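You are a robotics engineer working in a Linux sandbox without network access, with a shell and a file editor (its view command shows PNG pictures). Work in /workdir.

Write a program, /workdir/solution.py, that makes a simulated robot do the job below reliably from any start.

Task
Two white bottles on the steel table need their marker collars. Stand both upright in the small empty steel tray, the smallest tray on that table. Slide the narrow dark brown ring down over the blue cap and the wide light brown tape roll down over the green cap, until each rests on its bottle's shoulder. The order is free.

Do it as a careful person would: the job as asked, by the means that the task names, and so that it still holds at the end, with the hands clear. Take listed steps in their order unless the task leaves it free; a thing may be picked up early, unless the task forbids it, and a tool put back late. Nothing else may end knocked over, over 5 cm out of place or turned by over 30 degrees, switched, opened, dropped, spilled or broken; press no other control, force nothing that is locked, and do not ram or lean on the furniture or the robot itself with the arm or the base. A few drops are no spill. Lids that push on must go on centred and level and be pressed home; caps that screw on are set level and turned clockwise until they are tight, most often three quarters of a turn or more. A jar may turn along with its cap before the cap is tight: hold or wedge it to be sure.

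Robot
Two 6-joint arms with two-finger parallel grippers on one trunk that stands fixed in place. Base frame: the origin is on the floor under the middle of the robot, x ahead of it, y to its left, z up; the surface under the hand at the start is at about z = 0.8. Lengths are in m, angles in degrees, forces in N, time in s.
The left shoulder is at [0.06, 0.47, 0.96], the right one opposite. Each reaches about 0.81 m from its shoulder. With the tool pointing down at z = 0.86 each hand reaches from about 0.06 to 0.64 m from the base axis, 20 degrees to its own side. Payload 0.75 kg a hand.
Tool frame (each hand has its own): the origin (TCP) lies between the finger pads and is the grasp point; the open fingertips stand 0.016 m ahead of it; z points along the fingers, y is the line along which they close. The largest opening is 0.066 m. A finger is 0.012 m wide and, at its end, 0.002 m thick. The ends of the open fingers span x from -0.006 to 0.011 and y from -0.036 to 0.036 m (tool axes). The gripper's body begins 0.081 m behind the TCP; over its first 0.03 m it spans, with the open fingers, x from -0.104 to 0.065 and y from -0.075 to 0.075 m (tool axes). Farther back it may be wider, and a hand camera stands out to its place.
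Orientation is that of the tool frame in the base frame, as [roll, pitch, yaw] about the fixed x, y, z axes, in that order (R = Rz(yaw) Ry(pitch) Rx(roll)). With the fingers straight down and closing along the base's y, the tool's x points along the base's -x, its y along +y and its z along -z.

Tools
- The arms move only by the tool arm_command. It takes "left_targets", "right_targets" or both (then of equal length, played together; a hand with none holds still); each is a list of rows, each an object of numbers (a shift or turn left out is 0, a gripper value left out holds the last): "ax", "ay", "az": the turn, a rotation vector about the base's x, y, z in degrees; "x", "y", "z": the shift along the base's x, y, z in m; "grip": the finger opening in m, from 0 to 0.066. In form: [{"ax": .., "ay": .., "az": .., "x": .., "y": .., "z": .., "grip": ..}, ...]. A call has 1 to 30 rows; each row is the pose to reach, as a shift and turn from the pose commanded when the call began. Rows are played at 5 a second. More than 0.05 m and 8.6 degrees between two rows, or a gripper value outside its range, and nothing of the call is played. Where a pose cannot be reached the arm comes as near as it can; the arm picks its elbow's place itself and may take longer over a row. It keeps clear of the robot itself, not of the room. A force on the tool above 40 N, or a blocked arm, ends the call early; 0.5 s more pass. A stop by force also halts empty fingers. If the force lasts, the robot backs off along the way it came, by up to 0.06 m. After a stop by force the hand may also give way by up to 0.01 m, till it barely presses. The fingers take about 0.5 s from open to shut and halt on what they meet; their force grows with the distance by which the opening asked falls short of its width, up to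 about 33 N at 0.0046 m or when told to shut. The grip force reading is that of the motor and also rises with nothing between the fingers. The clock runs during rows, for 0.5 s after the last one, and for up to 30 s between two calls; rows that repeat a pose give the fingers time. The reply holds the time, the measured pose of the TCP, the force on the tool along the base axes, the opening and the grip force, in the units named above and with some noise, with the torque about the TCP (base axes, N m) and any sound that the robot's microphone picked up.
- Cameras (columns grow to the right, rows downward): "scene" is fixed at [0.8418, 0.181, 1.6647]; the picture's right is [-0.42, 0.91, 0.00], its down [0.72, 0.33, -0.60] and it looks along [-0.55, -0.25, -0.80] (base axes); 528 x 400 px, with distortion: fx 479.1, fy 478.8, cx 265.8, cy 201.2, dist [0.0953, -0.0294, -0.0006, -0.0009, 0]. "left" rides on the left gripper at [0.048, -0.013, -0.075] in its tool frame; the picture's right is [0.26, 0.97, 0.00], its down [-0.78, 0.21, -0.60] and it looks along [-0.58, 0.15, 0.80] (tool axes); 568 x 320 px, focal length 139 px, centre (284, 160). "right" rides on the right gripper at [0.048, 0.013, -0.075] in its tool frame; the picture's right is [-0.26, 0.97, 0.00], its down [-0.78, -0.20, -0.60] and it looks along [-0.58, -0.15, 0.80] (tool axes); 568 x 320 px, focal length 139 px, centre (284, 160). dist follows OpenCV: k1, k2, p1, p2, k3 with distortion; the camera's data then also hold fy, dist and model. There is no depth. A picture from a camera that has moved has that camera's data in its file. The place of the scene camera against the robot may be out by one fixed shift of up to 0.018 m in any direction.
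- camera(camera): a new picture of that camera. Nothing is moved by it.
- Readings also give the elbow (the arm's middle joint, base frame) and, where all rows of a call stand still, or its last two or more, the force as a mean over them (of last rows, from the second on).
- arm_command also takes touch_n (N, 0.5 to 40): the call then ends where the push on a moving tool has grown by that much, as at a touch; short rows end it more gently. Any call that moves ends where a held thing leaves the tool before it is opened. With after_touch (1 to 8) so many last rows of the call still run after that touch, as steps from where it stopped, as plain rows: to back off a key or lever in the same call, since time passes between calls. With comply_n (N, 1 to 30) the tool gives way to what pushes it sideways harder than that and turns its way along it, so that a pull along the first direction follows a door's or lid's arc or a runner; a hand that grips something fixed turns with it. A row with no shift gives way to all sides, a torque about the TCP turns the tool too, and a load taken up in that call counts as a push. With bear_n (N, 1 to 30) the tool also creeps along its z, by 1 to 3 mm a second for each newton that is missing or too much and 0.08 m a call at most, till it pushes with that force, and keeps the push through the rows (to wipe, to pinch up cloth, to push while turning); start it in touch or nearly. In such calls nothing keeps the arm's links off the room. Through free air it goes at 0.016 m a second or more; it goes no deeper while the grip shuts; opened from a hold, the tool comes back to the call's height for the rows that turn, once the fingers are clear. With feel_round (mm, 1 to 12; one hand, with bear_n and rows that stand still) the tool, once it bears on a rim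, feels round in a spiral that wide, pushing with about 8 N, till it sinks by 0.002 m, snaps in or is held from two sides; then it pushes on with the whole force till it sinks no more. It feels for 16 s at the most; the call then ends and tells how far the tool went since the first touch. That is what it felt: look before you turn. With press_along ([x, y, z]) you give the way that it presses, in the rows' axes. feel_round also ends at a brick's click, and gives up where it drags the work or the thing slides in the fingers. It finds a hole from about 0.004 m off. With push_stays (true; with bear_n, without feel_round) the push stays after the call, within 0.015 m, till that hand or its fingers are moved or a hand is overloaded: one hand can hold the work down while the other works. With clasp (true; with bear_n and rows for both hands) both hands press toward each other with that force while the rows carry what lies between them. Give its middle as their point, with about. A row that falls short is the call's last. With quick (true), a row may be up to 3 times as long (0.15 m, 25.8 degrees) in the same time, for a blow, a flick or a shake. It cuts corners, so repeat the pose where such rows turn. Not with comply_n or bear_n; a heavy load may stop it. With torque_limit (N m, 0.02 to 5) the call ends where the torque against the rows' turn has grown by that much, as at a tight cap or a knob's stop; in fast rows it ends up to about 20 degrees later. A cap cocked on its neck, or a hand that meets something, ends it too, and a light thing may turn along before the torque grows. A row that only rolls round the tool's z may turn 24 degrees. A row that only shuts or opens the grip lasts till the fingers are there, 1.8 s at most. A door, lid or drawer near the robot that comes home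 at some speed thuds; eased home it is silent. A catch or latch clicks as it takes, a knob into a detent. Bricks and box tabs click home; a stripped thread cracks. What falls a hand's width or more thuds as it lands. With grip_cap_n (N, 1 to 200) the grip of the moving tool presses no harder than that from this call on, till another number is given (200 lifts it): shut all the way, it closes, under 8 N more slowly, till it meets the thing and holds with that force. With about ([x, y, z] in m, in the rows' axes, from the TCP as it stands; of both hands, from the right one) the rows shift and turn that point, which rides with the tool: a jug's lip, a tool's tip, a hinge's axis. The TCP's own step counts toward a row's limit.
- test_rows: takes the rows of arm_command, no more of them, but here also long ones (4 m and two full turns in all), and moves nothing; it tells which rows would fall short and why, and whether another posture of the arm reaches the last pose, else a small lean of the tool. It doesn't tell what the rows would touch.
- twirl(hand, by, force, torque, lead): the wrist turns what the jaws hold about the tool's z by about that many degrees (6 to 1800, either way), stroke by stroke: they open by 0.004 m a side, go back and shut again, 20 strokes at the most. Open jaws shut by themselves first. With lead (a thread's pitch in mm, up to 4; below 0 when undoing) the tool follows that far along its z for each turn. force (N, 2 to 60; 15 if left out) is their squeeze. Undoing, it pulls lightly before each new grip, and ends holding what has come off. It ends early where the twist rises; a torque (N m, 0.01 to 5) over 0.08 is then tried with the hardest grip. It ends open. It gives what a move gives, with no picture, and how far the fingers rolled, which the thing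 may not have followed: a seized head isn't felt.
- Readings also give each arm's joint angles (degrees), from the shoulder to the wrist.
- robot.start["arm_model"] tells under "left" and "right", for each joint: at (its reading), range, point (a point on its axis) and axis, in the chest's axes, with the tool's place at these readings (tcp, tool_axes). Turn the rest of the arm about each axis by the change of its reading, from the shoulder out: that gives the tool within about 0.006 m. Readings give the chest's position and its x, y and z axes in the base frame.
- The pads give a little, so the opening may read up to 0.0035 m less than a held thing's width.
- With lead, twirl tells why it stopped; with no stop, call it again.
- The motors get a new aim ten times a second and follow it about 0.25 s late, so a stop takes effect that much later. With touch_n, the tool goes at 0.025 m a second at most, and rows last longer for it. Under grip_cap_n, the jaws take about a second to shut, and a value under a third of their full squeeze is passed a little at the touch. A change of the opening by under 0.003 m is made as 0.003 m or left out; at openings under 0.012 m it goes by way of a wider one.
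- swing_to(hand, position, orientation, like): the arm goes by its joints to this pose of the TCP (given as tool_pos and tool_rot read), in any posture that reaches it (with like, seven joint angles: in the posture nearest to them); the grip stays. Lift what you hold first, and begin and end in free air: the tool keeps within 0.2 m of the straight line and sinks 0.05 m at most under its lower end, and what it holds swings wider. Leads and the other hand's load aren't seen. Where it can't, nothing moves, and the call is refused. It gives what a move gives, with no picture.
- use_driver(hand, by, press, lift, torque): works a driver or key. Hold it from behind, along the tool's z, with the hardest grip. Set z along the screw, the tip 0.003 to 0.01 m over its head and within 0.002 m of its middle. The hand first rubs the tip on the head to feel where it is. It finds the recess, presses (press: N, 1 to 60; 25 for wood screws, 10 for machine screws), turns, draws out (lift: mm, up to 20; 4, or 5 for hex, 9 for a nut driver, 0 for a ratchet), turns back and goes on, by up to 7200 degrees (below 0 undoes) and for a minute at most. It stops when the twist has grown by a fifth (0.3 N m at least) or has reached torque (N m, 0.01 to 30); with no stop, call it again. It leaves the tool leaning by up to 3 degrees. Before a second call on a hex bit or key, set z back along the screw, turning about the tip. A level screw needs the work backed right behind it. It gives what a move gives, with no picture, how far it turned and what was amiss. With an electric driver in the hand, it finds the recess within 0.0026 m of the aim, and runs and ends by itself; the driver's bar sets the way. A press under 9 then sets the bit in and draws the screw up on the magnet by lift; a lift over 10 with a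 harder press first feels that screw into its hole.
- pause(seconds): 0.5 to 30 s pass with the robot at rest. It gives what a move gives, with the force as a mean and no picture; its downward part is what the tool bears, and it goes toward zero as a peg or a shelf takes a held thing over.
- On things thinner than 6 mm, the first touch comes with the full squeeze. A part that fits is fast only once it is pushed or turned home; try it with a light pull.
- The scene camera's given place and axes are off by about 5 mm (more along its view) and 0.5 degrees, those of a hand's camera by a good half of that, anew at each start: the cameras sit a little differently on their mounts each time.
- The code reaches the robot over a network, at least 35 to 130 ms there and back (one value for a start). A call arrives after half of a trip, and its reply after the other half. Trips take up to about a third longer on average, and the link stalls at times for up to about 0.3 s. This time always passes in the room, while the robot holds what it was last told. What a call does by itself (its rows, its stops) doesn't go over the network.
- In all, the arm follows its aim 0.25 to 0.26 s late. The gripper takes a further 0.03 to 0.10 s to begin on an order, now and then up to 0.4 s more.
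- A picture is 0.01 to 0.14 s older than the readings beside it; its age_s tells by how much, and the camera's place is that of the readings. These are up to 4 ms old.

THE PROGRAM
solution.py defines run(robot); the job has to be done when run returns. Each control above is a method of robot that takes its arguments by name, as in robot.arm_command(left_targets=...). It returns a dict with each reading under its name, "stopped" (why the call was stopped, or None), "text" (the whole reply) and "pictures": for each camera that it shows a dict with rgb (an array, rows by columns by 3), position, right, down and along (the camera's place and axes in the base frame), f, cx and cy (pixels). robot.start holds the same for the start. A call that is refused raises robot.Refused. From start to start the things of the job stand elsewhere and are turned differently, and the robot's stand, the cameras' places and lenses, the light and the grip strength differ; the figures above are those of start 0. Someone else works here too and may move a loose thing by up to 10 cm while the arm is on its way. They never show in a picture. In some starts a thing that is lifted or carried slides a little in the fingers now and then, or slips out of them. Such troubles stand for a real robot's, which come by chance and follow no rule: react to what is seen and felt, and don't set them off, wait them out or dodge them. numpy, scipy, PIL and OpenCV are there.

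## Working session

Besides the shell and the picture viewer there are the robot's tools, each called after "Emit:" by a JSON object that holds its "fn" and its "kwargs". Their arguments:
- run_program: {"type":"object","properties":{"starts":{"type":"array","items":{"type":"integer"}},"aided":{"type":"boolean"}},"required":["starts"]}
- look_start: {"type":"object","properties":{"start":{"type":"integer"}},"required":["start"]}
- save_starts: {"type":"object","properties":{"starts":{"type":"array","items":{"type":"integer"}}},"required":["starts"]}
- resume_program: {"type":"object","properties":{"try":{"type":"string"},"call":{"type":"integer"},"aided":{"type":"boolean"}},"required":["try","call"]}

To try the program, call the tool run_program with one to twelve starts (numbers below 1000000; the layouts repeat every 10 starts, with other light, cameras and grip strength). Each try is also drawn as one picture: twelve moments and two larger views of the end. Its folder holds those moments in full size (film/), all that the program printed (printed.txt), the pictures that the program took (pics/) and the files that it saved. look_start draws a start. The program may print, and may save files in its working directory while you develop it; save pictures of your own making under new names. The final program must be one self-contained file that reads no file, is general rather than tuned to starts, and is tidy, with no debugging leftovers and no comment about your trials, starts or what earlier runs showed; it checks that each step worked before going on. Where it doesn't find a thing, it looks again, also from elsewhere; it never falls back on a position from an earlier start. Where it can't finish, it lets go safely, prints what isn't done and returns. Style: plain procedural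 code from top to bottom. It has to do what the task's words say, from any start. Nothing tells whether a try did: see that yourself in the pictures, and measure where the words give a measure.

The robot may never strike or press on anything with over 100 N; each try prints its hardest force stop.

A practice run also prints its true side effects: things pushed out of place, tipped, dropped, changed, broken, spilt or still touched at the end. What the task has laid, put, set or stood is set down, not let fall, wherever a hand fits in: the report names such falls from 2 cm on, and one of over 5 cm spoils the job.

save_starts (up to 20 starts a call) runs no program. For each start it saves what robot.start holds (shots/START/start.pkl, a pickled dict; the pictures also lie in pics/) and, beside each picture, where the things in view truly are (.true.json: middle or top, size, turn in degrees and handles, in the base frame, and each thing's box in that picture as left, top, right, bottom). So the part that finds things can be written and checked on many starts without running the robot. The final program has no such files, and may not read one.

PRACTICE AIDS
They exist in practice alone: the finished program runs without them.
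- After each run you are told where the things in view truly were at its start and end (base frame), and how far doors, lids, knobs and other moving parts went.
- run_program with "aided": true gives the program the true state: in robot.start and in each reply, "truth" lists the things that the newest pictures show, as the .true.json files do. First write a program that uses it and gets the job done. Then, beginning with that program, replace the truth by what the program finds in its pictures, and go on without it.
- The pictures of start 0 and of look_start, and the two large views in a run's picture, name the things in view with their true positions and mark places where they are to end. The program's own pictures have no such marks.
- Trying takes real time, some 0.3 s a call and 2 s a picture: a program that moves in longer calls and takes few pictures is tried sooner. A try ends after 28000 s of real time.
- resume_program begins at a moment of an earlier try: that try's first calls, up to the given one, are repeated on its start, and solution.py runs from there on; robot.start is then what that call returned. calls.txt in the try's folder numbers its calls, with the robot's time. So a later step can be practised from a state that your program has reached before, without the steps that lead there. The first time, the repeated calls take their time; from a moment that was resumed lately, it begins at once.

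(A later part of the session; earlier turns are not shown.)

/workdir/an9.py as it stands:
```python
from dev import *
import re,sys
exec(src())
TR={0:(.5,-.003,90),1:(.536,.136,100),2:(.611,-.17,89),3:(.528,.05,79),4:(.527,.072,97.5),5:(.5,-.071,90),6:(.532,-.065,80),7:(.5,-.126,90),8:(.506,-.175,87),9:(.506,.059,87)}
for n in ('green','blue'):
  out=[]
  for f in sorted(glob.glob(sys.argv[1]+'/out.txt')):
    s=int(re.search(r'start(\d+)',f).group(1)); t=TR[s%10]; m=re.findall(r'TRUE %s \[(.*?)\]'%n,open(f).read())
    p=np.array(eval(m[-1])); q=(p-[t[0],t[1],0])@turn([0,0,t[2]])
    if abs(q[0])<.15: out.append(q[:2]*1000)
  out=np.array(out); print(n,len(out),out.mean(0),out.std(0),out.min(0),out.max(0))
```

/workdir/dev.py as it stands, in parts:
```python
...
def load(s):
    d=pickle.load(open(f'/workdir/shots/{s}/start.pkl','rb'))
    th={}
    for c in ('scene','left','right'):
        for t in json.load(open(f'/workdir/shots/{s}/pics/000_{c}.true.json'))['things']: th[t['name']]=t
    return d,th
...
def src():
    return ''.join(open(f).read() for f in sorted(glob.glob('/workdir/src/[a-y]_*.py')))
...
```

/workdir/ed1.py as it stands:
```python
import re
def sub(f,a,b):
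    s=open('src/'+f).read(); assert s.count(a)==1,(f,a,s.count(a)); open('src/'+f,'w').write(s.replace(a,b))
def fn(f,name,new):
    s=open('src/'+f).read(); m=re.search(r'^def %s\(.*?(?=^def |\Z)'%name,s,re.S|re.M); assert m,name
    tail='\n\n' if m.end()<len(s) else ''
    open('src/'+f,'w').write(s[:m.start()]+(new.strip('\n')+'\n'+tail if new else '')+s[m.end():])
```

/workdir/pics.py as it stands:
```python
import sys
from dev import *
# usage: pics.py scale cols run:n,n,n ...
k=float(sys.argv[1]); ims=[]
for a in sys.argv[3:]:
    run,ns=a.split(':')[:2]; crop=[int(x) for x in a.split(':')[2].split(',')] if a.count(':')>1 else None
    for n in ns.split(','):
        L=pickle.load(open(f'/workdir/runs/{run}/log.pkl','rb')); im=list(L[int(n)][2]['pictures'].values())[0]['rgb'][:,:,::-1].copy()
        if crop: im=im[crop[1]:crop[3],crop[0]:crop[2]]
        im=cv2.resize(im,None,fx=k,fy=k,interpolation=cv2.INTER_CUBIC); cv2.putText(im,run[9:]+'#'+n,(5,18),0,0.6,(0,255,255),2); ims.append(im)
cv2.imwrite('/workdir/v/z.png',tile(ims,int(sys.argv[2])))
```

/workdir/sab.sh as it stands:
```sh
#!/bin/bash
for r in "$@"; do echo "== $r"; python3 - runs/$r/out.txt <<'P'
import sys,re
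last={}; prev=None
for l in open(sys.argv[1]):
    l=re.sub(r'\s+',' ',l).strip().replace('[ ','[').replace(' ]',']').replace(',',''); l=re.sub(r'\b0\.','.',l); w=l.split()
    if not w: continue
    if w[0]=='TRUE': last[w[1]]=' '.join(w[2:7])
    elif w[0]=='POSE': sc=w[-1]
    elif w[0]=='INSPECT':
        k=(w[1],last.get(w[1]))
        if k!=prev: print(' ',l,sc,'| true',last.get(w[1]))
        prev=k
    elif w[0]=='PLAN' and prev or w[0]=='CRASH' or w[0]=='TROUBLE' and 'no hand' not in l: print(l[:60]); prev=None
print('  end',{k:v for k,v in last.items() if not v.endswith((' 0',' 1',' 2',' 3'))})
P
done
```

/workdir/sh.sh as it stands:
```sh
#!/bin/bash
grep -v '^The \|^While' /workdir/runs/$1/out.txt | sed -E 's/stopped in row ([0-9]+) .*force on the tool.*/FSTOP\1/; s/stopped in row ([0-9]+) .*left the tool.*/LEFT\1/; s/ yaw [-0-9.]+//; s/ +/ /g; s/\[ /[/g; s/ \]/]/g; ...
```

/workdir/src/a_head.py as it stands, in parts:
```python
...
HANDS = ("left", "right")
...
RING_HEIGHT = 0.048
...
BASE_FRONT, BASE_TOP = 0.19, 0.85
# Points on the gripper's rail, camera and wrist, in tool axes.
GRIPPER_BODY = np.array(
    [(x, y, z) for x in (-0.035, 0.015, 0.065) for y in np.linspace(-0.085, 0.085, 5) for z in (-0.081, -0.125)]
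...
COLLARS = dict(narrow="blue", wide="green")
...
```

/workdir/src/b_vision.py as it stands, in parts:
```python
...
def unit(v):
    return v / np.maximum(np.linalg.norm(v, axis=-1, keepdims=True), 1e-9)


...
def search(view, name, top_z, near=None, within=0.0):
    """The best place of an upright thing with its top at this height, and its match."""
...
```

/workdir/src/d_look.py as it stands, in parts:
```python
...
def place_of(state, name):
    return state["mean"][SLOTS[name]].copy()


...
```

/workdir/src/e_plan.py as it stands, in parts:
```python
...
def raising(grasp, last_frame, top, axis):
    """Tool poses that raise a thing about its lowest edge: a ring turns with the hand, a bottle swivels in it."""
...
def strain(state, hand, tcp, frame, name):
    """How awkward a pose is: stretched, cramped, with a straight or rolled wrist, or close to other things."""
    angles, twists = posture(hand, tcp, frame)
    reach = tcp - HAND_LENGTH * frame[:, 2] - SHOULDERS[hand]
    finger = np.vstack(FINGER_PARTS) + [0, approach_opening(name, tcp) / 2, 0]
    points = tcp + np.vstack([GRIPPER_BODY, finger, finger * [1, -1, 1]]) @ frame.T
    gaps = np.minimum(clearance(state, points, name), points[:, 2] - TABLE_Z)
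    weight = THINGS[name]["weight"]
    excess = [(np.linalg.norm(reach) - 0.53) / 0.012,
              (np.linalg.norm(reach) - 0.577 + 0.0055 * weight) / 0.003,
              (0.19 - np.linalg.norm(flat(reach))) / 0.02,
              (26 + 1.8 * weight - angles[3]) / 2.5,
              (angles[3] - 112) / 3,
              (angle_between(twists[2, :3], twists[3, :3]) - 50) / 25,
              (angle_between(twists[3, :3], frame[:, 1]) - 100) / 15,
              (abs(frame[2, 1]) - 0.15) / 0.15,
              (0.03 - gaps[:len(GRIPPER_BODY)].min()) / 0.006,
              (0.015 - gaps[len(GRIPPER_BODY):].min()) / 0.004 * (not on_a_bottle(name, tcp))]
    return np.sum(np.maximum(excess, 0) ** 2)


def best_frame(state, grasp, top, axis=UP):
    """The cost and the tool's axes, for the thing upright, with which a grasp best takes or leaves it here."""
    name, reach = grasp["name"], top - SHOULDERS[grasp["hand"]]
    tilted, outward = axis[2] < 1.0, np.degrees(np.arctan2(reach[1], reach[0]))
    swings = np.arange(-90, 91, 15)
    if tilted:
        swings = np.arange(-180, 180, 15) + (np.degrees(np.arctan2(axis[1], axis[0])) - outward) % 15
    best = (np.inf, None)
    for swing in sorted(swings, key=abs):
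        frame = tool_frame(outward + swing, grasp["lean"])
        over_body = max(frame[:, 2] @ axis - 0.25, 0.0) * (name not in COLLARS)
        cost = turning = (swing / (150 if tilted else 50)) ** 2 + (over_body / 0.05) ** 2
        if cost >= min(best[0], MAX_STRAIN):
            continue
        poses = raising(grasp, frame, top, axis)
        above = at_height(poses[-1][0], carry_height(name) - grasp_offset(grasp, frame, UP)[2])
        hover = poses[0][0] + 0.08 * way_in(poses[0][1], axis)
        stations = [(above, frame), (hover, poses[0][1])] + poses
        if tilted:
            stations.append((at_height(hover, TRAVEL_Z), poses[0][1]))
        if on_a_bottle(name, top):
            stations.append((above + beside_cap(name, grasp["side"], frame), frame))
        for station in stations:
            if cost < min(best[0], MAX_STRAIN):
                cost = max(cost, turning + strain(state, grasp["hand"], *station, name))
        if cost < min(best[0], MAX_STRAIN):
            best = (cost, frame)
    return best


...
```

```bash
cd /workdir && cat > t_why.py <<'E'
from dev import *
import sys,time
s=src().replace('    return np.sum(np.maximum(excess, 0) ** 2)','    EX.append(np.maximum(excess,0)**2)\n    return np.sum(np.maximum(excess, 0) ** 2)')
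EX=[]
exec(s)
np.set_printoptions(precision=2,suppress=True,linewidth=200)
for a in sys.argv[2:]:
    run,name=a.split(':')[:2]
    S=[st for i,st in pickle.load(open(f'runs/{run}/states.pkl','rb')) if name in st['axes'] and st['axes'][name][2]<1]
    st=S[int(a.split(':')[2]) if a.count(':')>1 else 0]
    top,axis=place_of(st,name),st['axes'][name]; print(a,top,axis)
    MAX_STRAIN=float(sys.argv[1]); res=[]
    for hand in HANDS:
        for side in (-1,1) if name in COLLARS else (0,):
            for lean in range(10,66,5 if name not in COLLARS else 10):
                for pose in [(top,axis)]+[(top-RING_HEIGHT*axis,-axis)]*int(name in COLLARS and axis[2]<.3):
                    g=dict(name=name,hand=hand,side=side,lean=lean); c,f=best_frame(st,g,*pose)
                    if f is not None: res.append((c,g,f,pose))
    res.sort(key=lambda r:r[0])
    for c,g,f,pose in res[:3]:
        EX.clear(); P=raising(g,f,*pose)
        cs=[strain(st,g['hand'],*p,name) for p in P]
        print('  %.1f'%c,g['hand'],g['side'],g['lean'],P[0][1][:,2],np.round(cs),'first',EX[0].round(),'worst',EX[int(np.argmax(cs))].round())
E
export OMP_NUM_THREADS=1 OPENBLAS_NUM_THREADS=1; time python3 t_why.py 1000 015_start32:wide 015_start34:blue:-1 015_start36:narrow 015_start37:narrow; ./sh.sh 015_start34 | grep -A12 -m1 'PLAN blue left 0 30 2.4' | cut -c1-200
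```

```text
015_start32:wide [ 0.25 -0.19  0.85] [0.19 0.98 0.08]
  47.1 right 1 60 [-0.3  -0.38 -0.87] [ 1.  0.  0.  0.  0. 25. 46.] first [0. 0. 0. 0. 0. 0. 0. 1. 0. 0.] worst [ 0.  0.  0.  0.  0.  2. 19.  0. 18.  8.]
  63.6 right 1 40 [-0.46  0.88 -0.11] [63. 30. 30. 33. 29. 16. 40.] first [ 0.  0.  0.  0.  0.  1.  0. 29. 28.  4.] worst [ 0.  0.  0.  0.  0.  1.  0. 29. 28.  4.]
  72.7 right -1 30 [ 0.3   0.86 -0.41] [62.  7. 28.  8. 30. 52. 63.] first [ 0.  0.  1.  0.  0.  9.  0.  1. 52.  0.] worst [ 0.  0.  0.  0.  0.  0. 12.  0.  1. 50.]
015_start34:blue:-1 [0.53 0.03 0.84] [ 0.17 -0.98 -0.  ]
  69.8 left 0 45 [ 0.7  -0.06 -0.71] [70. 63. 13.  6.  3.  0.  3.] first [ 0.  0.  0.  0.  0.  0.  0. 13. 42. 14.] worst [ 0.  0.  0.  0.  0.  0.  0. 13. 42. 14.]
  70.1 left 0 50 [ 0.76 -0.07 -0.64] [70. 55. 17.  7.  3.  1.  8.] first [ 0.  0.  0.  0.  0.  0.  0. 16. 44. 10.] worst [ 0.  0.  0.  0.  0.  0.  0. 16. 44. 10.]
  74.4 left 0 35 [ 0.24 -0.52 -0.82] [37.  6.  0.  0.  0.  0.  0.] first [ 0.  0.  0.  0.  0.  0.  0.  0. 37.  0.] worst [ 0.  0.  0.  0.  0.  0.  0.  0. 37.  0.]
015_start36:narrow [ 0.46 -0.06  0.87] [ 0.64 -0.17  0.75]
  65.3 right -1 60 [ 0.34  0.36 -0.87] [65. 38. 31. 40.] first [ 0.  0.  0.  0.  0.  0.  0.  1. 55.  9.] worst [ 0.  0.  0.  0.  0.  0.  0.  1. 55.  9.]
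  68.8 right 1 60 [ 0.31 -0.08 -0.95] [69. 50. 24. 39.] first [ 0.  0.  0.  0.  0.  0.  0.  0. 55. 14.] worst [ 0.  0.  0.  0.  0.  0.  0.  0. 55. 14.]
  97.7 right -1 50 [ 0.17  0.35 -0.92] [98. 47. 43. 40.] first [ 0.  0.  0.  0.  0.  0.  0.  1. 52. 44.] worst [ 0.  0.  0.  0.  0.  0.  0.  1. 52. 44.]
015_start37:narrow [0.34 0.08 0.84] [-1.    0.02  0.  ]
  63.8 left -1 60 [ 0.48 -0.85 -0.23] [64. 45. 39. 45. 19.  7.  6.] first [ 0.  0.  0.  0.  0. 22.  0. 30. 11.  0.] worst [ 0.  0.  0.  0.  0. 22.  0. 30. 11.  0.]
  66.6 left 1 50 [-0.66 -0.73 -0.2 ] [43. 28. 21. 13.  6.  4. 67.] first [ 0.  0.  0.  0.  0.  1.  0. 30. 11.  2.] worst [ 0.  0.  0.  2.  0. 13. 13.  0. 31.  8.]
  70.9 left -1 60 [-0.51 -0.42 -0.75] [18.  6.  4.  3. 65. 29. 71.] first [ 0.  0.  0.  0.  0.  0.  0.  5.  2. 10.] worst [ 0.  0.  0.  0.  0. 10. 16.  0. 45.  0.]
PLAN blue left 0 30 2.4 None
#47 l t=69 n=17 [.438 .065 1.075] F20 w .065 
#48 l t=71 n=6 [.437 .064 .936] F6 w .065  |#49 follow blue [.484 .022 .844] [-.087 -.988 .128] 1.14 .54
#50 l t=73 n=5 [.466 .041 .880] F16 w .065  |#51 follow blue [.482 .027 .847] [-.074 -.99 .117] 1.07 .47
#52 l t=74 n=3 [.477 .033 .850] F16 w .065  |#53 follow blue [.486 .02 .845] [-.069 -.99 .126] .39 .08
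TROUBLE blue it is no longer where it was
#54 l t=76 n=3 [.461 .047 .896] F19 w .065 
#55 l t=78 n=7 [.463 .043 1.079] F23 w .065 
#56 l t=82 n=17 [.249 .452 1.133] F11 w .065  |#57 spot scene green [.506 -.032 .974] .98 1.00 0 spot scene wide [.269 -.057 .848] .94 .99 1 spot scene narrow [.251 .174 .848] .87 .72 0 tray scene [.5
#59 l t=86 n=9 [.395 .172 1.111] F13 w .065  |#60
#61 l t=88 n=9 [.253 .452 1.131] F11 w .065  |#62 POSE blue [.466 .029 .866] [-.086 -.988 .131] 1.47 INSPECT blue [.477 .125 .851] [-.086 -.988 .13] .49
ROUND ['blue' 'green' 'narrow' 'tray' 'wide'] ['blue' 'wide']
PLAN blue left 0 30 2.4 None
real	0m6.350s
user	0m6.228s
sys	0m0.052s
```

```bash
cd /workdir && python3 pics.py 1.0 3 015_start34:49,51,53,60,62 015_start31:$(grep -B1 -m1 'POSE blue' runs/015_start31/out.txt | grep -o '^#[0-9]*' | tr -d '#')
```

```text
(no output)
```

View /workdir/v/z.png

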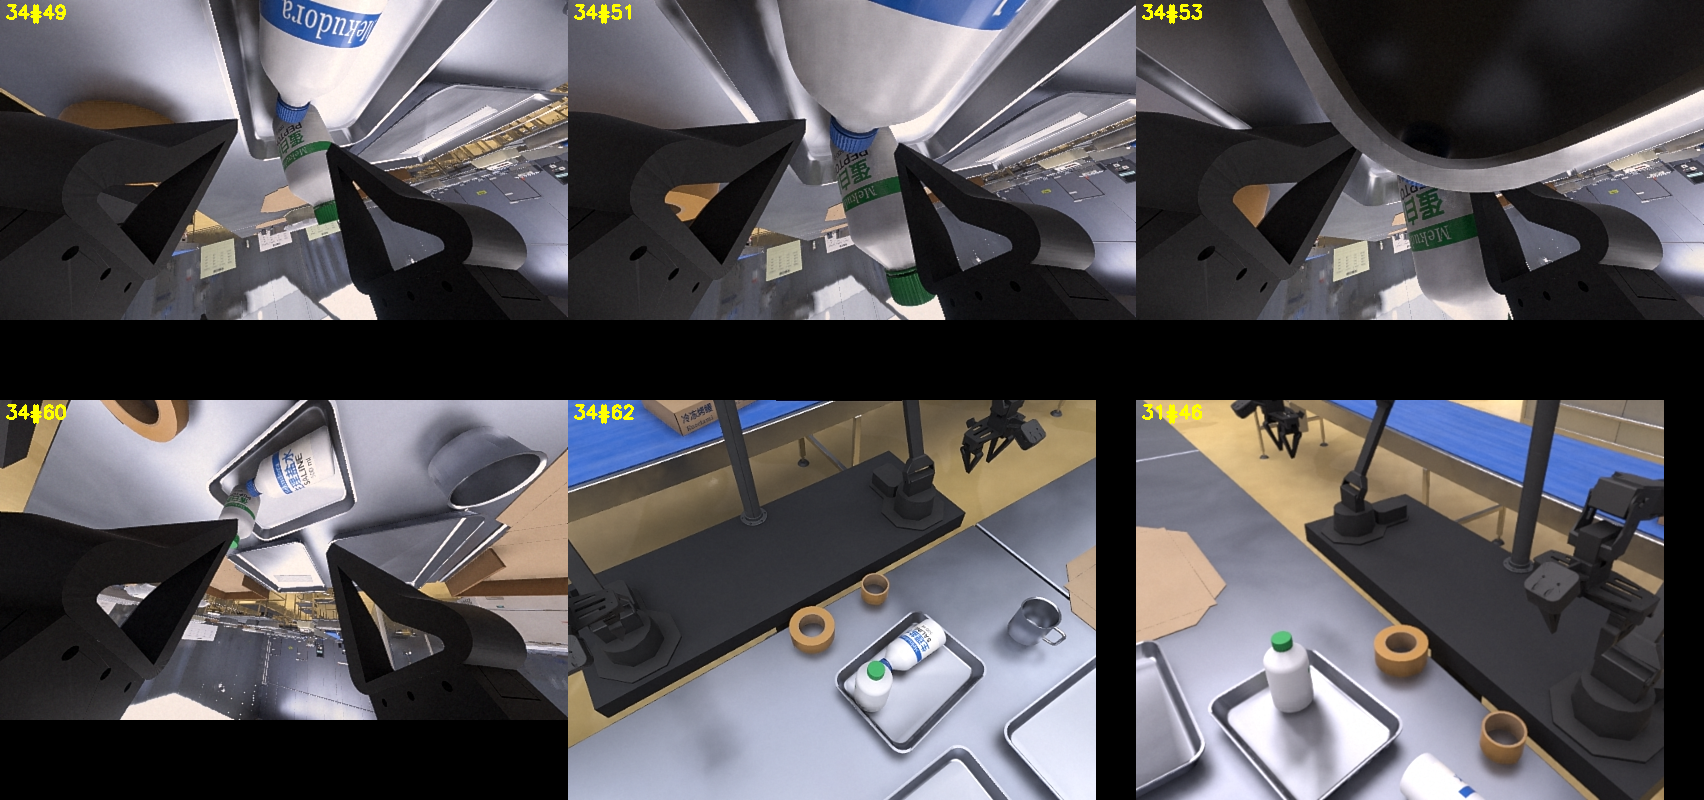

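```bash
cd /workdir && cat > e.py <<'E'
from ed1 import *
sub('e_plan.py','''        over_body = max(frame[:, 2] @ axis - 0.25, 0.0) * (name not in COLLARS)
        cost = turning = (swing / (150 if tilted else 50)) ** 2 + (over_body / 0.05) ** 2
        if cost >= min(best[0], MAX_STRAIN):
            continue
        poses = raising(grasp, frame, top, axis)
''','''        cost = turning = (swing / (150 if tilted else 50)) ** 2
        if cost >= min(best[0], MAX_STRAIN):
            break
        poses = raising(grasp, frame, top, axis)
        hand_over_body = np.array([frame[:, 2], -poses[0][1] @ unit(CAMERA_PLACE)]) @ axis - [0.25, 0.55]
        cost = turning = turning + np.sum(np.maximum(hand_over_body / 0.04, 0) ** 2)
''')
sub('a_head.py','''# Points on the gripper's rail, camera and wrist, in tool axes.
''','''# The hand's camera and points on the gripper's rail, motor and wrist, in tool axes.
CAMERA_PLACE = np.array([0.048, 0.0, -0.075])
''')
E
python3 e.py; sed -i 's/^_SAB=.*/_SAB=[]/' wrap.py; ./mk.sh
```

```text
1259 solution.py
```

Emit:
{"fn": "run_program", "kwargs": {"starts": [21,25,26,27,28,29,38,39,40,41,42,43], "aided": true}}

```text
start 21: the program ran to its end; ended at 197 s after 144 calls; force stops 0; side effects: none; picture: runs/016_start21/film.png
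truly, at the start (base frame, m): saline bottle middle [0.414, 0.379, 0.895], turned -87.0 degrees; steel tray top [0.536, 0.136, 0.804], turned 100.0 degrees; nearly spent tape roll middle [0.253, 0.389, 0.824], turned 84.0 degrees; peptone bottle middle [0.39, -0.173, 0.885], turned -79.0 degrees; spare tape roll middle [0.269, 0.083, 0.824], turned 100.0 degrees; steel freezing tray middle [0.536, 0.136, 0.821], turned 100.0 degrees
truly, at the end (base frame, m): saline bottle middle [0.49, 0.198, 0.899], turned -106.0 degrees; nearly spent tape roll middle [0.332, 0.446, 0.824], turned 85.0 degrees; peptone bottle middle [0.516, 0.055, 0.889], turned -20.0 degrees; spare tape roll middle [0.514, 0.057, 0.954], turned -164.0 degrees
truly, parts that move: third carton left flap turns from 90 (shut) to 0 (open) degrees: -0 at the start, -0 to -0 on the way, -0 at the end; third carton front flap turns from 90 (shut) to 0 (open) degrees: 0 at the start, 0 to 0 on the way, 0 at the end
TROUBLE narrow it is no longer where it was
Not done: narrow ring.

start 25: the program ran to its end; ended at 116 s after 96 calls; force stops 0; side effects: none; picture: runs/016_start25/film.png
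truly, at the start (base frame, m): saline bottle middle [0.294, 0.22, 0.895], turned 80.0 degrees; steel tray top [0.5, -0.071, 0.804], turned -90.0 degrees; nearly spent tape roll middle [0.284, 0.043, 0.824], turned 105.0 degrees; peptone bottle middle [0.416, -0.315, 0.885], turned 111.0 degrees; spare tape roll middle [0.269, -0.213, 0.824], turned 102.0 degrees; steel freezing tray middle [0.5, -0.071, 0.821], turned -90.0 degrees
truly, at the end (base frame, m): saline bottle middle [0.467, -0.003, 0.899], turned 109.0 degrees; steel tray top [0.5, -0.071, 0.804], turned -90.0 degrees; nearly spent tape roll middle [0.466, -0.002, 0.967], turned 143.0 degrees; peptone bottle middle [0.464, -0.146, 0.889], turned 121.0 degrees; spare tape roll middle [0.464, -0.146, 0.954], turned 59.0 degrees
truly, parts that move: third carton left flap turns from 90 (shut) to 0 (open) degrees: -0 at the start, -0 to -0 on the way, -0 at the end; third carton front flap turns from 90 (shut) to 0 (open) degrees: 0 at the start, 0 to 0 on the way, 0 at the end

start 26: the program ran to its end; ended at 126 s after 96 calls; force stops 0; side effects: none; picture: runs/016_start26/film.png
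truly, at the start (base frame, m): saline bottle middle [0.307, 0.205, 0.895], turned 38.0 degrees; steel tray top [0.532, -0.065, 0.804], turned 80.0 degrees; nearly spent tape roll middle [0.262, 0.041, 0.824], turned 47.0 degrees; peptone bottle middle [0.474, -0.326, 0.885], turned 166.0 degrees; spare tape roll middle [0.275, -0.29, 0.824], turned 142.0 degrees; steel freezing tray middle [0.532, -0.065, 0.821], turned 80.0 degrees
truly, at the end (base frame, m): saline bottle middle [0.511, -0.003, 0.899], turned 84.0 degrees; steel tray top [0.532, -0.065, 0.804], turned 80.0 degrees; nearly spent tape roll middle [0.51, 0.001, 0.967], turned 87.0 degrees; peptone bottle middle [0.487, -0.123, 0.889], turned -174.0 degrees; spare tape roll middle [0.488, -0.123, 0.954], turned 115.0 degrees; third carton front flap middle [0.521, -0.59, 0.802], turned to 0.0 degrees (shut 90.0, open 0.0)
truly, parts that move: third carton front flap turns from 90 (shut) to 0 (open) degrees: 0 at the start, 0 to 0 on the way, 0 at the end; third carton left flap turns from 90 (shut) to 0 (open) degrees: -0 at the start, -0 to -0 on the way, -0 at the end; third carton lid turns from 90 (shut) to 0 (open) degrees: -0 at the start, -0 to -0 on the way, -0 at the end

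start 27: the program ran to its end; ended at 125 s after 102 calls; force stops 0; side effects: none; picture: runs/016_start27/film.png
truly, at the start (base frame, m): saline bottle middle [0.457, 0.167, 0.895], turned 147.0 degrees; steel tray top [0.5, -0.126, 0.804], turned -90.0 degrees; nearly spent tape roll middle [0.271, -0.058, 0.824], turned 63.0 degrees; peptone bottle middle [0.458, -0.486, 0.885], turned -10.0 degrees; spare tape roll middle [0.268, -0.225, 0.824], turned 113.0 degrees; steel freezing tray middle [0.5, -0.126, 0.821], turned -90.0 degrees; steel cup middle [0.607, 0.216, 0.851], turned 5.0 degrees
truly, at the end (base frame, m): saline bottle middle [0.466, -0.031, 0.899], turned -141.0 degrees; steel tray top [0.5, -0.126, 0.804], turned -90.0 degrees; nearly spent tape roll middle [0.465, -0.033, 0.967], turned 99.0 degrees; peptone bottle middle [0.467, -0.192, 0.889], turned 28.0 degrees; spare tape roll middle [0.468, -0.192, 0.954], turned 88.0 degrees
truly, parts that move: third carton front flap turns from 90 (shut) to 0 (open) degrees: 0 at the start, 0 to 0 on the way, 0 at the end; third carton left flap turns from 90 (shut) to 0 (open) degrees: -0 at the start, -0 to -0 on the way, -0 at the end; third carton lid turns from 90 (shut) to 0 (open) degrees: -0 at the start, -0 to -0 on the way, -0 at the end

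start 28: the program ran to its end; ended at 133 s after 122 calls; force stops 0; side effects: none; picture: runs/016_start28/film.png
truly, at the start (base frame, m): saline bottle middle [0.381, 0.052, 0.895], turned 102.0 degrees; steel tray top [0.506, -0.175, 0.804], turned -93.0 degrees; nearly spent tape roll middle [0.263, -0.079, 0.824], turned 102.0 degrees; peptone bottle middle [0.373, -0.474, 0.885], turned 147.0 degrees; spare tape roll middle [0.3, -0.27, 0.824], turned -90.0 degrees; steel freezing tray middle [0.506, -0.175, 0.821], turned -93.0 degrees; steel cup middle [0.607, 0.211, 0.851], turned 5.0 degrees
truly, at the end (base frame, m): saline bottle middle [0.475, -0.104, 0.899], turned 71.0 degrees; steel tray top [0.506, -0.175, 0.804], turned -93.0 degrees; nearly spent tape roll middle [0.476, -0.106, 0.967], turned 125.0 degrees; peptone bottle middle [0.464, -0.24, 0.889], turned -179.0 degrees; spare tape roll middle [0.462, -0.242, 0.954], turned -73.0 degrees
truly, parts that move: third carton front flap turns from 90 (shut) to 0 (open) degrees: 0 at the start, 0 to 0 on the way, 0 at the end; third carton left flap turns from 90 (shut) to 0 (open) degrees: -0 at the start, -0 to -0 on the way, -0 at the end
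#16 r t=14 n=4 [0.3763, -0.4715, 1.0359] F2 w 0.0 stopped in row 4 (right hand): the held thing left the tool;
TROUBLE green it slipped out of the fingers

start 29: the program ran to its end; ended at 122 s after 98 calls; force stops 0; side effects: none; picture: runs/016_start29/film.png
truly, at the start (base frame, m): saline bottle middle [0.358, 0.407, 0.895], turned 65.0 degrees; steel tray top [0.506, 0.059, 0.804], turned 87.0 degrees; nearly spent tape roll middle [0.251, 0.236, 0.824], turned 22.0 degrees; peptone bottle middle [0.535, -0.238, 0.885], turned -64.0 degrees; spare tape roll middle [0.278, -0.027, 0.824], turned 58.0 degrees; steel freezing tray middle [0.506, 0.059, 0.821], turned 87.0 degrees
truly, at the end (base frame, m): saline bottle middle [0.475, 0.129, 0.899], turned 38.0 degrees; steel tray top [0.506, 0.059, 0.804], turned 87.0 degrees; nearly spent tape roll middle [0.476, 0.13, 0.967], turned 62.0 degrees; peptone bottle middle [0.469, -0.003, 0.889], turned -44.0 degrees; spare tape roll middle [0.47, -0.004, 0.954], turned 19.0 degrees
truly, parts that move: third carton left flap turns from 90 (shut) to 0 (open) degrees: -0 at the start, -0 to -0 on the way, -0 at the end

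start 38: the program ran to its end; ended at 201 s after 173 calls; force stops 0; side effects: none; picture: runs/016_start38/film.png
truly, at the start (base frame, m): saline bottle middle [0.381, 0.052, 0.895], turned 102.0 degrees; steel tray top [0.506, -0.175, 0.804], turned -93.0 degrees; nearly spent tape roll middle [0.263, -0.079, 0.824], turned 102.0 degrees; peptone bottle middle [0.373, -0.474, 0.885], turned 147.0 degrees; spare tape roll middle [0.3, -0.27, 0.824], turned -90.0 degrees; steel freezing tray middle [0.506, -0.175, 0.821], turned -93.0 degrees
truly, at the end (base frame, m): saline bottle middle [0.476, -0.102, 0.899], turned 70.0 degrees; steel tray top [0.506, -0.175, 0.804], turned -93.0 degrees; nearly spent tape roll middle [0.476, -0.103, 0.967], turned 53.0 degrees; peptone bottle middle [0.467, -0.241, 0.889], turned -178.0 degrees; spare tape roll middle [0.469, -0.241, 0.954], turned -81.0 degrees
truly, parts that move: third carton front flap turns from 90 (shut) to 0 (open) degrees: 0 at the start, 0 to 0 on the way, 0 at the end; third carton left flap turns from 90 (shut) to 0 (open) degrees: -0 at the start, -0 to -0 on the way, -0 at the end
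#16 r t=15 n=4 [0.3778, -0.4711, 1.0339] F5 w 0.0 stopped in row 4 (right hand): the held thing left the tool;
TROUBLE green it slipped out of the fingers
#36 r t=37 n=21 [0.4064, -0.4062, 1.0309] F6 w 0.0 stopped in row 6 (right hand): the held thing left the tool
TROUBLE green it slipped out of the fingers
#54 r t=56 n=4 [0.3994, -0.4283, 1.0351] F3 w 0.0 stopped in row 4 (right hand): the held thing left the tool;
TROUBLE green it slipped out of the fingers
#139 r t=158 n=12 [0.3082, -0.3146, 0.9364] F4 w 0.0 stopped in row 6 (right hand): the held thing left the to
TROUBLE wide it slipped

start 39: the program ran to its end; ended at 153 s after 110 calls; force stops 0; side effects: none; picture: runs/016_start39/film.png
truly, at the start (base frame, m): saline bottle middle [0.358, 0.407, 0.895], turned 65.0 degrees; steel tray top [0.506, 0.059, 0.804], turned 87.0 degrees; nearly spent tape roll middle [0.251, 0.236, 0.824], turned 22.0 degrees; peptone bottle middle [0.535, -0.238, 0.885], turned -64.0 degrees; spare tape roll middle [0.278, -0.027, 0.824], turned 58.0 degrees; steel freezing tray middle [0.506, 0.059, 0.821], turned 87.0 degrees
truly, at the end (base frame, m): saline bottle middle [0.474, 0.131, 0.899], turned 38.0 degrees; steel tray top [0.506, 0.059, 0.804], turned 87.0 degrees; nearly spent tape roll middle [0.474, 0.132, 0.967], turned 61.0 degrees; peptone bottle middle [0.47, 0.0, 0.889], turned -28.0 degrees; spare tape roll middle [0.468, -0.006, 0.954], turned -15.0 degrees
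truly, parts that move: third carton left flap turns from 90 (shut) to 0 (open) degrees: -0 at the start, -0 to -0 on the way, -0 at the end
TROUBLE wide it is no longer where it was

start 40: the program ran to its end; ended at 166 s after 133 calls; force stops 0; side effects: none; picture: runs/016_start40/film.png
truly, at the start (base frame, m): saline bottle middle [0.438, 0.214, 0.895], turned -86.0 degrees; steel tray top [0.5, -0.003, 0.804], turned -90.0 degrees; nearly spent tape roll middle [0.312, 0.203, 0.824], turned -70.0 degrees; peptone bottle middle [0.565, -0.229, 0.885], turned -85.0 degrees; spare tape roll middle [0.281, -0.219, 0.824], turned 37.0 degrees; steel freezing tray middle [0.5, -0.003, 0.821], turned -90.0 degrees
truly, at the end (base frame, m): saline bottle middle [0.471, 0.069, 0.899], turned -81.0 degrees; steel tray top [0.5, -0.003, 0.804], turned -90.0 degrees; nearly spent tape roll middle [0.471, 0.07, 0.967], turned -41.0 degrees; peptone bottle middle [0.47, -0.071, 0.889], turned -66.0 degrees; spare tape roll middle [0.471, -0.07, 0.954], turned -62.0 degrees
truly, parts that move: third carton left flap turns from 90 (shut) to 0 (open) degrees: -0 at the start, -0 to -0 on the way, -0 at the end
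#14 r t=17 n=5 [0.5665, -0.2284, 1.0392] F2 w 0.0 stopped in row 5 (right hand): the held thing left the tool;
TROUBLE green it slipped out of the fingers
#75 r t=91 n=12 [0.3304, -0.2274, 0.9741] F4 w 0.0 stopped in row 8 (right hand): the held thing left the tool
TROUBLE wide it slipped out of the fingers

start 41: the program ran to its end; ended at 209 s after 171 calls; force stops 0; side effects: none; picture: runs/016_start41/film.png
truly, at the start (base frame, m): saline bottle middle [0.414, 0.379, 0.895], turned -87.0 degrees; steel tray top [0.536, 0.136, 0.804], turned 100.0 degrees; nearly spent tape roll middle [0.253, 0.389, 0.824], turned 84.0 degrees; peptone bottle middle [0.39, -0.173, 0.885], turned -79.0 degrees; spare tape roll middle [0.269, 0.083, 0.824], turned 100.0 degrees; steel freezing tray middle [0.536, 0.136, 0.821], turned 100.0 degrees
truly, at the end (base frame, m): saline bottle middle [0.486, 0.194, 0.899], turned -106.0 degrees; nearly spent tape roll middle [0.481, 0.198, 0.967], turned 121.0 degrees; peptone bottle middle [0.512, 0.06, 0.889], turned 1.0 degrees; spare tape roll middle [0.511, 0.063, 0.954], turned -162.0 degrees
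truly, parts that move: third carton left flap turns from 90 (shut) to 0 (open) degrees: -0 at the start, -0 to -0 on the way, -0 at the end
#14 r t=14 n=5 [0.3932, -0.1713, 1.0384] F8 w 0.0 stopped in row 5 (right hand): the held thing left the tool;
TROUBLE green it slipped out of the fingers
#32 r t=36 n=5 [0.3962, -0.169, 1.0366] F1 w 0.0 stopped in row 5 (right hand): the held thing left the tool;
TROUBLE green it slipped out of the fingers
#93 l t=113 n=4 [0.414, 0.383, 1.0547] F5 w 0.0 stopped in row 4 (left hand): the held thing left the tool; th
TROUBLE blue it slipped out of the fingers

start 42: the program ran to its end; ended at 154 s after 117 calls; force stops 0; side effects: none; picture: runs/016_start42/film.png
truly, at the start (base frame, m): saline bottle middle [0.526, 0.084, 0.895], turned -88.0 degrees; steel tray top [0.611, -0.17, 0.804], turned -91.0 degrees; nearly spent tape roll middle [0.302, -0.12, 0.824], turned -158.0 degrees; peptone bottle middle [0.492, -0.535, 0.885], turned 68.0 degrees; spare tape roll middle [0.317, -0.446, 0.824], turned -74.0 degrees
truly, at the end (base frame, m): saline bottle middle [0.58, -0.098, 0.899], turned -113.0 degrees; steel tray top [0.611, -0.17, 0.804], turned -91.0 degrees; nearly spent tape roll middle [0.577, -0.1, 0.967], turned 143.0 degrees; peptone bottle middle [0.587, -0.231, 0.889], turned 102.0 degrees; spare tape roll middle [0.58, -0.233, 0.954], turned -81.0 degrees
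truly, parts that move: third carton front flap turns from 90 (shut) to 0 (open) degrees: 0 at the start, 0 to 0 on the way, 0 at the end; third carton lid turns from 90 (shut) to 0 (open) degrees: -0 at the start, -0 to -0 on the way, -0 at the end; third carton left flap turns from 90 (shut) to 0 (open) degrees: -0 at the start, -0 to -0 on the way, -0 at the end

start 43: the program ran to its end; ended at 168 s after 127 calls; force stops 0; side effects: none; picture: runs/016_start43/film.png
truly, at the start (base frame, m): saline bottle middle [0.314, 0.367, 0.895], turned 6.0 degrees; steel tray top [0.528, 0.05, 0.804], turned 79.0 degrees; nearly spent tape roll middle [0.275, 0.165, 0.824], turned -49.0 degrees; peptone bottle middle [0.465, -0.266, 0.885], turned -12.0 degrees; spare tape roll middle [0.262, -0.059, 0.824], turned 9.0 degrees; steel freezing tray middle [0.528, 0.05, 0.821], turned 79.0 degrees
truly, at the end (base frame, m): saline bottle middle [0.508, 0.123, 0.899], turned 43.0 degrees; steel tray top [0.528, 0.05, 0.804], turned 79.0 degrees; nearly spent tape roll middle [0.508, 0.127, 0.967], turned 2.0 degrees; peptone bottle middle [0.474, -0.01, 0.889], turned 26.0 degrees; spare tape roll middle [0.473, -0.011, 0.954], turned -74.0 degrees; steel cup middle [0.607, 0.461, 0.851], turned 5.0 degrees
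truly, parts that move: third carton left flap turns from 90 (shut) to 0 (open) degrees: -0 at the start, -0 to -0 on the way, -0 at the end; third carton front flap turns from 90 (shut) to 0 (open) degrees: 0 at the start, 0 to 0 on the way, 0 at the end
#35 l t=43 n=4 [0.3129, 0.3723, 1.0524] F2 w 0.0 stopped in row 4 (left hand): the held thing left the tool; t
TROUBLE blue it slipped out of the fingers
TROUBLE wide it is no longer where it was
```

```bash
cd /workdir && ./sh.sh 016_start21 | tail -14 | cut -c1-420; ./sab.sh 016_start38; grep -h 'held' runs/01[36]*/out.txt | awk '{gsub(/[\[\]]/," "); if ($4*$4+$5*$5+$6*$6>49 || $7>7 || $NF<0.5) print}' | sed -E 's/ +/ /g'
```

```text
#121 r t=160 n=9 [.407 -.192 1.102] F14 w .065  |#122
#123 r t=163 n=9 [.249 -.464 1.131] F10 w .065  |#124 POSE narrow [.817 .312 1.019] [.067 -.25 .966] .91 INSPECT narrow [.823 .31 .994] [.036 -.246 .969] .14
#125 r t=169 n=10 [.270 -.144 1.105] F13 w .065  |#126
#127 r t=172 n=10 [.248 -.463 1.129] F8 w .065  |#128 POSE narrow [.801 .357 1.01] [. . 1.] 1.01 INSPECT narrow [.808 .348 .988] [-.063 -.028 .998] .19
#129 l t=177 n=6 [.463 .408 1.107] F18 w .065  |#130
#131 l t=179 n=7 [.245 .466 1.131] F12 w .065  |#132 POSE narrow [.923 .214 1.01] [. . 1.] .81 INSPECT narrow [.923 .21 .992] [.018 .019 1.] .16
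#133 l t=184 n=3 [.284 .404 1.110] F13 w .065  |#134
#135 l t=185 n=3 [.245 .464 1.130] F12 w .065  |#136 POSE narrow [.335 .445 .85] [. . 1.] 3.08 INSPECT narrow [.338 .445 .826] [-.008 -.017 1.] .30
#137 r t=190 n=6 [.468 -.408 1.107] F16 w .065  |#138
#139 r t=192 n=7 [.252 -.466 1.128] F10 w .065  |#140
#141 r t=196 n=3 [.285 -.404 1.108] F11 w .065  |#142
#143 r t=197 n=3 [.249 -.465 1.129] F5 w .065  |#144 POSE narrow [.839 -.094 1.019] [.183 .183 .966] 1.00 INSPECT narrow [.835 -.096 1.] [.197 .139 .971] .38
ROUND ['blue' 'green' 'tray' 'wide'] []
Not done: narrow ring.
== 016_start38
TROUBLE green it slipped out of the fingers
  INSPECT green [.381 -.48 .885] [-.001 -. 1.] .96 3.87 | true [.378 -.474 .885] tilt 0
PLAN green right 0 15 .0 None
TROUBLE green it slipped out of the fingers
  INSPECT green [.399 -.44 .886] [. -.001 1.] .98 4.07 | true [.397 -.434 .885] tilt 0
PLAN green right 0 15 .0 None
TROUBLE green it slipped out of the fingers
  INSPECT green [.402 -.439 .887] [. -.001 1.] .93 3.84 | true [.402 -.432 .885] tilt 0
PLAN blue right 0 40 .8 None
TROUBLE wide it slipped out of the fingers
  INSPECT wide [.3 -.275 .829] [-.05 -.011 .999] 1.00 3.23 | true [.298 -.272 .824] tilt 0
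PLAN wide right 1 10 .5 None
  end {}
 held wide slid 6. 1. -6. 2 0.262 -0.066 1.062 tilt 3 0.42
 held wide slid 0. -1. 0. 2 0.407 0.054 1.057 tilt 3 0.46
 held wide slid 1. 1. 1. 2 0.477 -0.01 1.001 tilt 1 0.47
 held wide slid -1. -1. -0. 0 0.478 -0.01 0.978 tilt 1 0.45
 held green slid 6. 3. -6. 2 0.464 -0.243 1.035 tilt 2 0.81
 held wide slid 8. 2. -3. 9 0.265 -0.065 1.056 tilt 9 0.56
 held narrow slid 1. 1. -3. 20 0.265 0.043 1.064 tilt 20 0.81
 held blue slid 3. 0. -7. 2 0.327 0.053 1.059 tilt 2 0.82
 held wide slid 1. -2. 3. 5 0.323 -0.449 1.059 tilt 6 0.35
 held wide slid -2. -3. -0. 4 0.545 -0.152 1.06 tilt 2 0.36
 held wide slid 5. 4. -9. 1 0.572 -0.238 1.01 tilt 3 0.42
 held wide slid 0. 0. 1. 2 0.584 -0.243 0.979 tilt 4 0.46
 held narrow slid 3. -3. -8. 4 0.31 -0.127 1.063 tilt 4 0.45
 held wide slid 6. 1. -6. 6 0.261 -0.064 1.06 tilt 6 0.55
 held wide slid 8. 1. -0. 9 0.287 -0.114 1.057 tilt 9 0.56
 held narrow slid 4. 2. -8. 4 0.266 0.05 1.064 tilt 4 0.76
 held wide slid 3. 1. -8. 2 0.303 -0.269 1.069 tilt 2 0.57
 held narrow slid -0. -2. -7. 5 0.263 -0.081 1.065 tilt 5 0.76
 held wide slid 7. 0. -7. 1 0.278 -0.036 1.06 tilt 2 0.51
 held wide slid 5. 1. 1. 12 0.305 0.002 1.056 tilt 12 0.72
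 held narrow slid -1. 2. -7. 5 0.251 0.234 1.069 tilt 5 0.82
 held wide slid 6. -1. -4. 2 0.33 -0.223 1.062 tilt 1 0.45
 held wide slid -1. -0. 1. 0 0.4 -0.002 1.058 tilt 0 0.43
 held wide slid 1. 0. -0. 0 0.466 -0.074 1.001 tilt 0 0.47
 held wide slid -0. 0. -0. 1 0.469 -0.072 0.98 tilt 1 0.45
 held wide slid 5. -0. -5. 1 0.318 -0.451 1.065 tilt 1 0.46
 held wide slid 1. 2. 4. 8 0.537 -0.145 1.054 tilt 8 0.46
 held wide slid 0. -0. 0. 0 0.58 -0.237 1.003 tilt 9 0.45
 held narrow slid 4. -3. -10. 4 0.307 -0.126 1.065 tilt 5 0.32
 held narrow slid -0. -1. 0. 1 0.54 -0.037 1.058 tilt 2 0.35
 held narrow slid 1. -1. -2. 3 0.58 -0.101 1.018 tilt 6 0.35
 held narrow slid -0. 0. 0. 0 0.583 -0.1 0.992 tilt 6 0.31
 held wide slid 5. 2. -6. 0 0.297 0.013 1.062 tilt 0 0.75
 held narrow slid 3. -0. -1. 9 0.267 0.166 1.059 tilt 9 0.96
```

```bash
cd /workdir && ./sh.sh 016_start42 | tail -36 | cut -c1-250
```

```text
ROUND ['blue' 'green' 'narrow' 'tray' 'wide'] ['wide' 'narrow']
PLAN wide right 1 30 2.6 None
#70 r t=92 n=8 [.313 -.503 1.074] F6 w .065 
#71 r t=94 n=6 [.311 -.499 .923] F8 w .061  |#72 spot right wide [.322 -.446 .85] .95 .65 2
#73 r t=95 n=4 [.333 -.494 .878] F8 w .061  |#74 spot right wide [.319 -.446 .849] .88 .58 1
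#75 r t=97 n=4 [.346 -.485 .844] F7 w .061  |#76 spot right wide [.321 -.446 .848] .75 .61 1
#77 r t=98 n=1 [.346 -.484 .844] F9 w .027  TRUE wide [.314 -.449 .824] tilt 0
#78 r t=101 n=12 [.347 -.484 1.059] F10 w .027  TRUE wide [.317 -.45 1.039] tilt 1 |#79 held wide slid [5. -. -5.] 1 [.318 -.451 1.065] tilt 1 .46
#80 r t=106 n=19 [.557 -.19 1.050] F24 w .026  TRUE wide [.538 -.144 1.029] tilt 8 |#81 held wide slid [1. 2. 4.] 8 [.537 -.145 1.054] tilt 8 .46 spot right green [.578 -.235 .974] .98 .99 2
#82 r t=108 n=7 [.600 -.279 1.059] F25 w .026  TRUE wide [.583 -.234 1.038] tilt 9
#83 r t=110 n=3 [.6 -.278 1.033] F26 w .026  TRUE wide [.581 -.234 1.013] tilt 9
#84 r t=111 n=5 [.600 -.280 .999] F5 w .026  TRUE wide [.582 -.235 .979] tilt 9 |#85 held wide slid [. -. .] 0 [.58 -.237 1.003] tilt 9 .45
#86 r t=113 n=4 [.598 -.278 .973] F9 w .026  TRUE green [.587 -.231 .889] tilt 0 TRUE wide [.58 -.233 .954] tilt 8 |#87 held wide slid [-. -. -1.] 1 [.577 -.235 .978] tilt 8 .53
#88 r t=115 n=1 [.598 -.277 .973] F3 w .037 
#89 r t=117 n=6 [.575 -.288 1.030] F8 w .037  |#90 spot right wide [.579 -.235 .977] .93 .59 9
#91 r t=118 n=3 [.560 -.294 1.073] F8 w .037 
#92 r t=121 n=10 [.245 -.467 1.133] F12 w .065  |#93 spot scene wide [.581 -.236 .978] .78 .79 2 spot scene blue [.582 -.099 .994] .98 .97 0 spot scene narrow [.303 -.116 .848] .85 .51 1 tray scene [.614 -.166] 89.0 .83
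ROUND ['blue' 'green' 'narrow' 'tray' 'wide'] ['narrow']
PLAN narrow right 1 45 11.1 None
#94 r t=126 n=19 [.351 -.176 1.076] F14 w .065 
#95 r t=128 n=6 [.350 -.170 .927] F6 w .039  |#96 spot right narrow [.304 -.12 .848] .73 .75 0
#97 r t=130 n=4 [.344 -.138 .879] F12 w .039  |#98 spot right narrow [.304 -.12 .849] .96 .87 0
#99 r t=132 n=4 [.341 -.113 .844] F13 w .039  |#100 spot right narrow [.303 -.12 .849] .52 .57 0
#101 r t=133 n=1 [.341 -.111 .843] F12 w .008  TRUE narrow [.306 -.125 .826] tilt 3
#102 r t=136 n=12 [.338 -.113 1.057] F9 w .008  TRUE narrow [.305 -.124 1.041] tilt 4 |#103 held narrow slid [4. -3. -10.] 4 [.307 -.126 1.065] tilt 5 .32
#104 r t=139 n=12 [.563 -.065 1.046] F25 w .008  TRUE narrow [.537 -.037 1.034] tilt 1 |#105 held narrow slid [-. -1. .] 1 [.54 -.037 1.058] tilt 2 .35 spot right blue [.581 -.098 .993] .98 .99 2
#106 r t=141 n=5 [.603 -.124 1.050] F29 w .008  TRUE narrow [.577 -.097 1.038] tilt 2
#107 r t=142 n=2 [.604 -.125 1.039] F28 w .008  TRUE narrow [.578 -.098 1.027] tilt 3
#108 r t=144 n=5 [.603 -.125 1.005] F6 w .008  TRUE narrow [.577 -.098 .993] tilt 3 |#109 held narrow slid [1. -1. -2.] 3 [.58 -.101 1.018] tilt 6 .35
#110 r t=146 n=4 [.606 -.125 .98] F11 w .008  TRUE blue [.58 -.096 .9] tilt 1 TRUE narrow [.58 -.098 .968] tilt 3 |#111 held narrow slid [-. . .] 0 [.583 -.1 .992] tilt 6 .31
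#112 r t=147 n=1 [.605 -.124 .976] F7 w .014  TRUE blue [.579 -.094 .9] tilt 2 TRUE narrow [.579 -.097 .968] tilt 5
#113 r t=150 n=7 [.57 -.149 1.037] F21 w .014  TRUE blue [.58 -.098 .899] tilt 0 TRUE narrow [.577 -.1 .967] tilt 5 |#114 spot right narrow [.579 -.101 .991] .90 .85 5
#115 r t=151 n=3 [.549 -.162 1.072] F20 w .014 
#116 r t=154 n=11 [.244 -.466 1.136] F11 w .065  |#117 spot scene wide [.581 -.235 .978] .73 .76 2 spot scene narrow [.578 -.104 .991] .83 .64 2 tray scene [.614 -.166] 89.0 .82
ROUND ['blue' 'green' 'narrow' 'tray' 'wide'] []
Both bottles stand in the tray with their collars on.
```

```bash
cd /workdir && python3 pics.py 1.0 3 016_start42:79,85,100,103,109 016_start21:134
```

```text
(no output)
```

View /workdir/v/z.png

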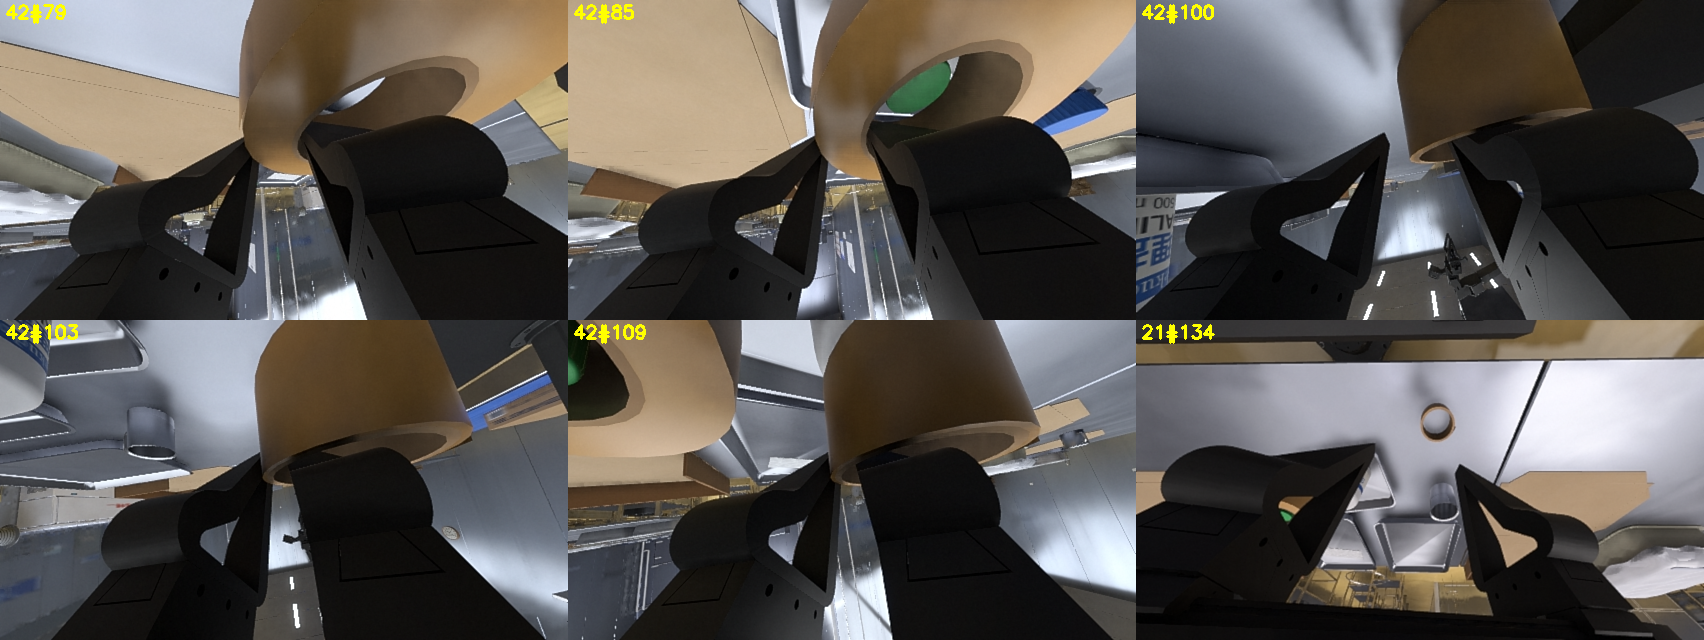

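```bash
cd /workdir && cat > an10.py <<'E'
from dev import *
import re,sys
for ring,b in (('wide','green'),('narrow','blue')):
  out=[]
  for f in sorted(glob.glob(sys.argv[1]+'/out.txt')):
    t=open(f).read(); s=int(re.search(r'start(\d+)',f).group(1))
    m=re.findall(r'TRUE %s \[(.*?)\] tilt (\S+)'%ring,t)[-1]; q=np.array(eval(re.findall(r'TRUE %s \[(.*?)\]'%b,t)[-1])); p=np.array(eval(m[0]))
    if p[2]>.93: out.append((round(np.linalg.norm((p-q)[:2])*1000),min(int(m[1]),180-int(m[1])),s))
  print(ring,len(out),'median',np.median(out,axis=0)[:2],sorted(out,key=lambda o:-o[1])[:10])
E
python3 an10.py 'runs/01[356]*'; python3 an9.py 'runs/01[36]*'
```

```text
wide 30 median [2. 1.] [(7, 8, 42), (6, 6, 39), (4, 4, 14), (3, 4, 23), (4, 3, 22), (4, 3, 24), (3, 3, 21), (3, 3, 41), (2, 2, 19), (2, 2, 31)]
narrow 28 median [2.  2.5] [(7, 8, 41), (4, 6, 18), (4, 5, 26), (4, 5, 42), (5, 5, 43), (4, 4, 17), (2, 3, 16), (2, 3, 23), (3, 3, 30), (1, 3, 31)]
green 23 [-67.5  34.9] [5.7 5.7] [-81.   21.9] [-55.7  47.3]
blue 24 [70.4 34.8] [7.6 4.4] [57.4 29. ] [95.  47.8]
```

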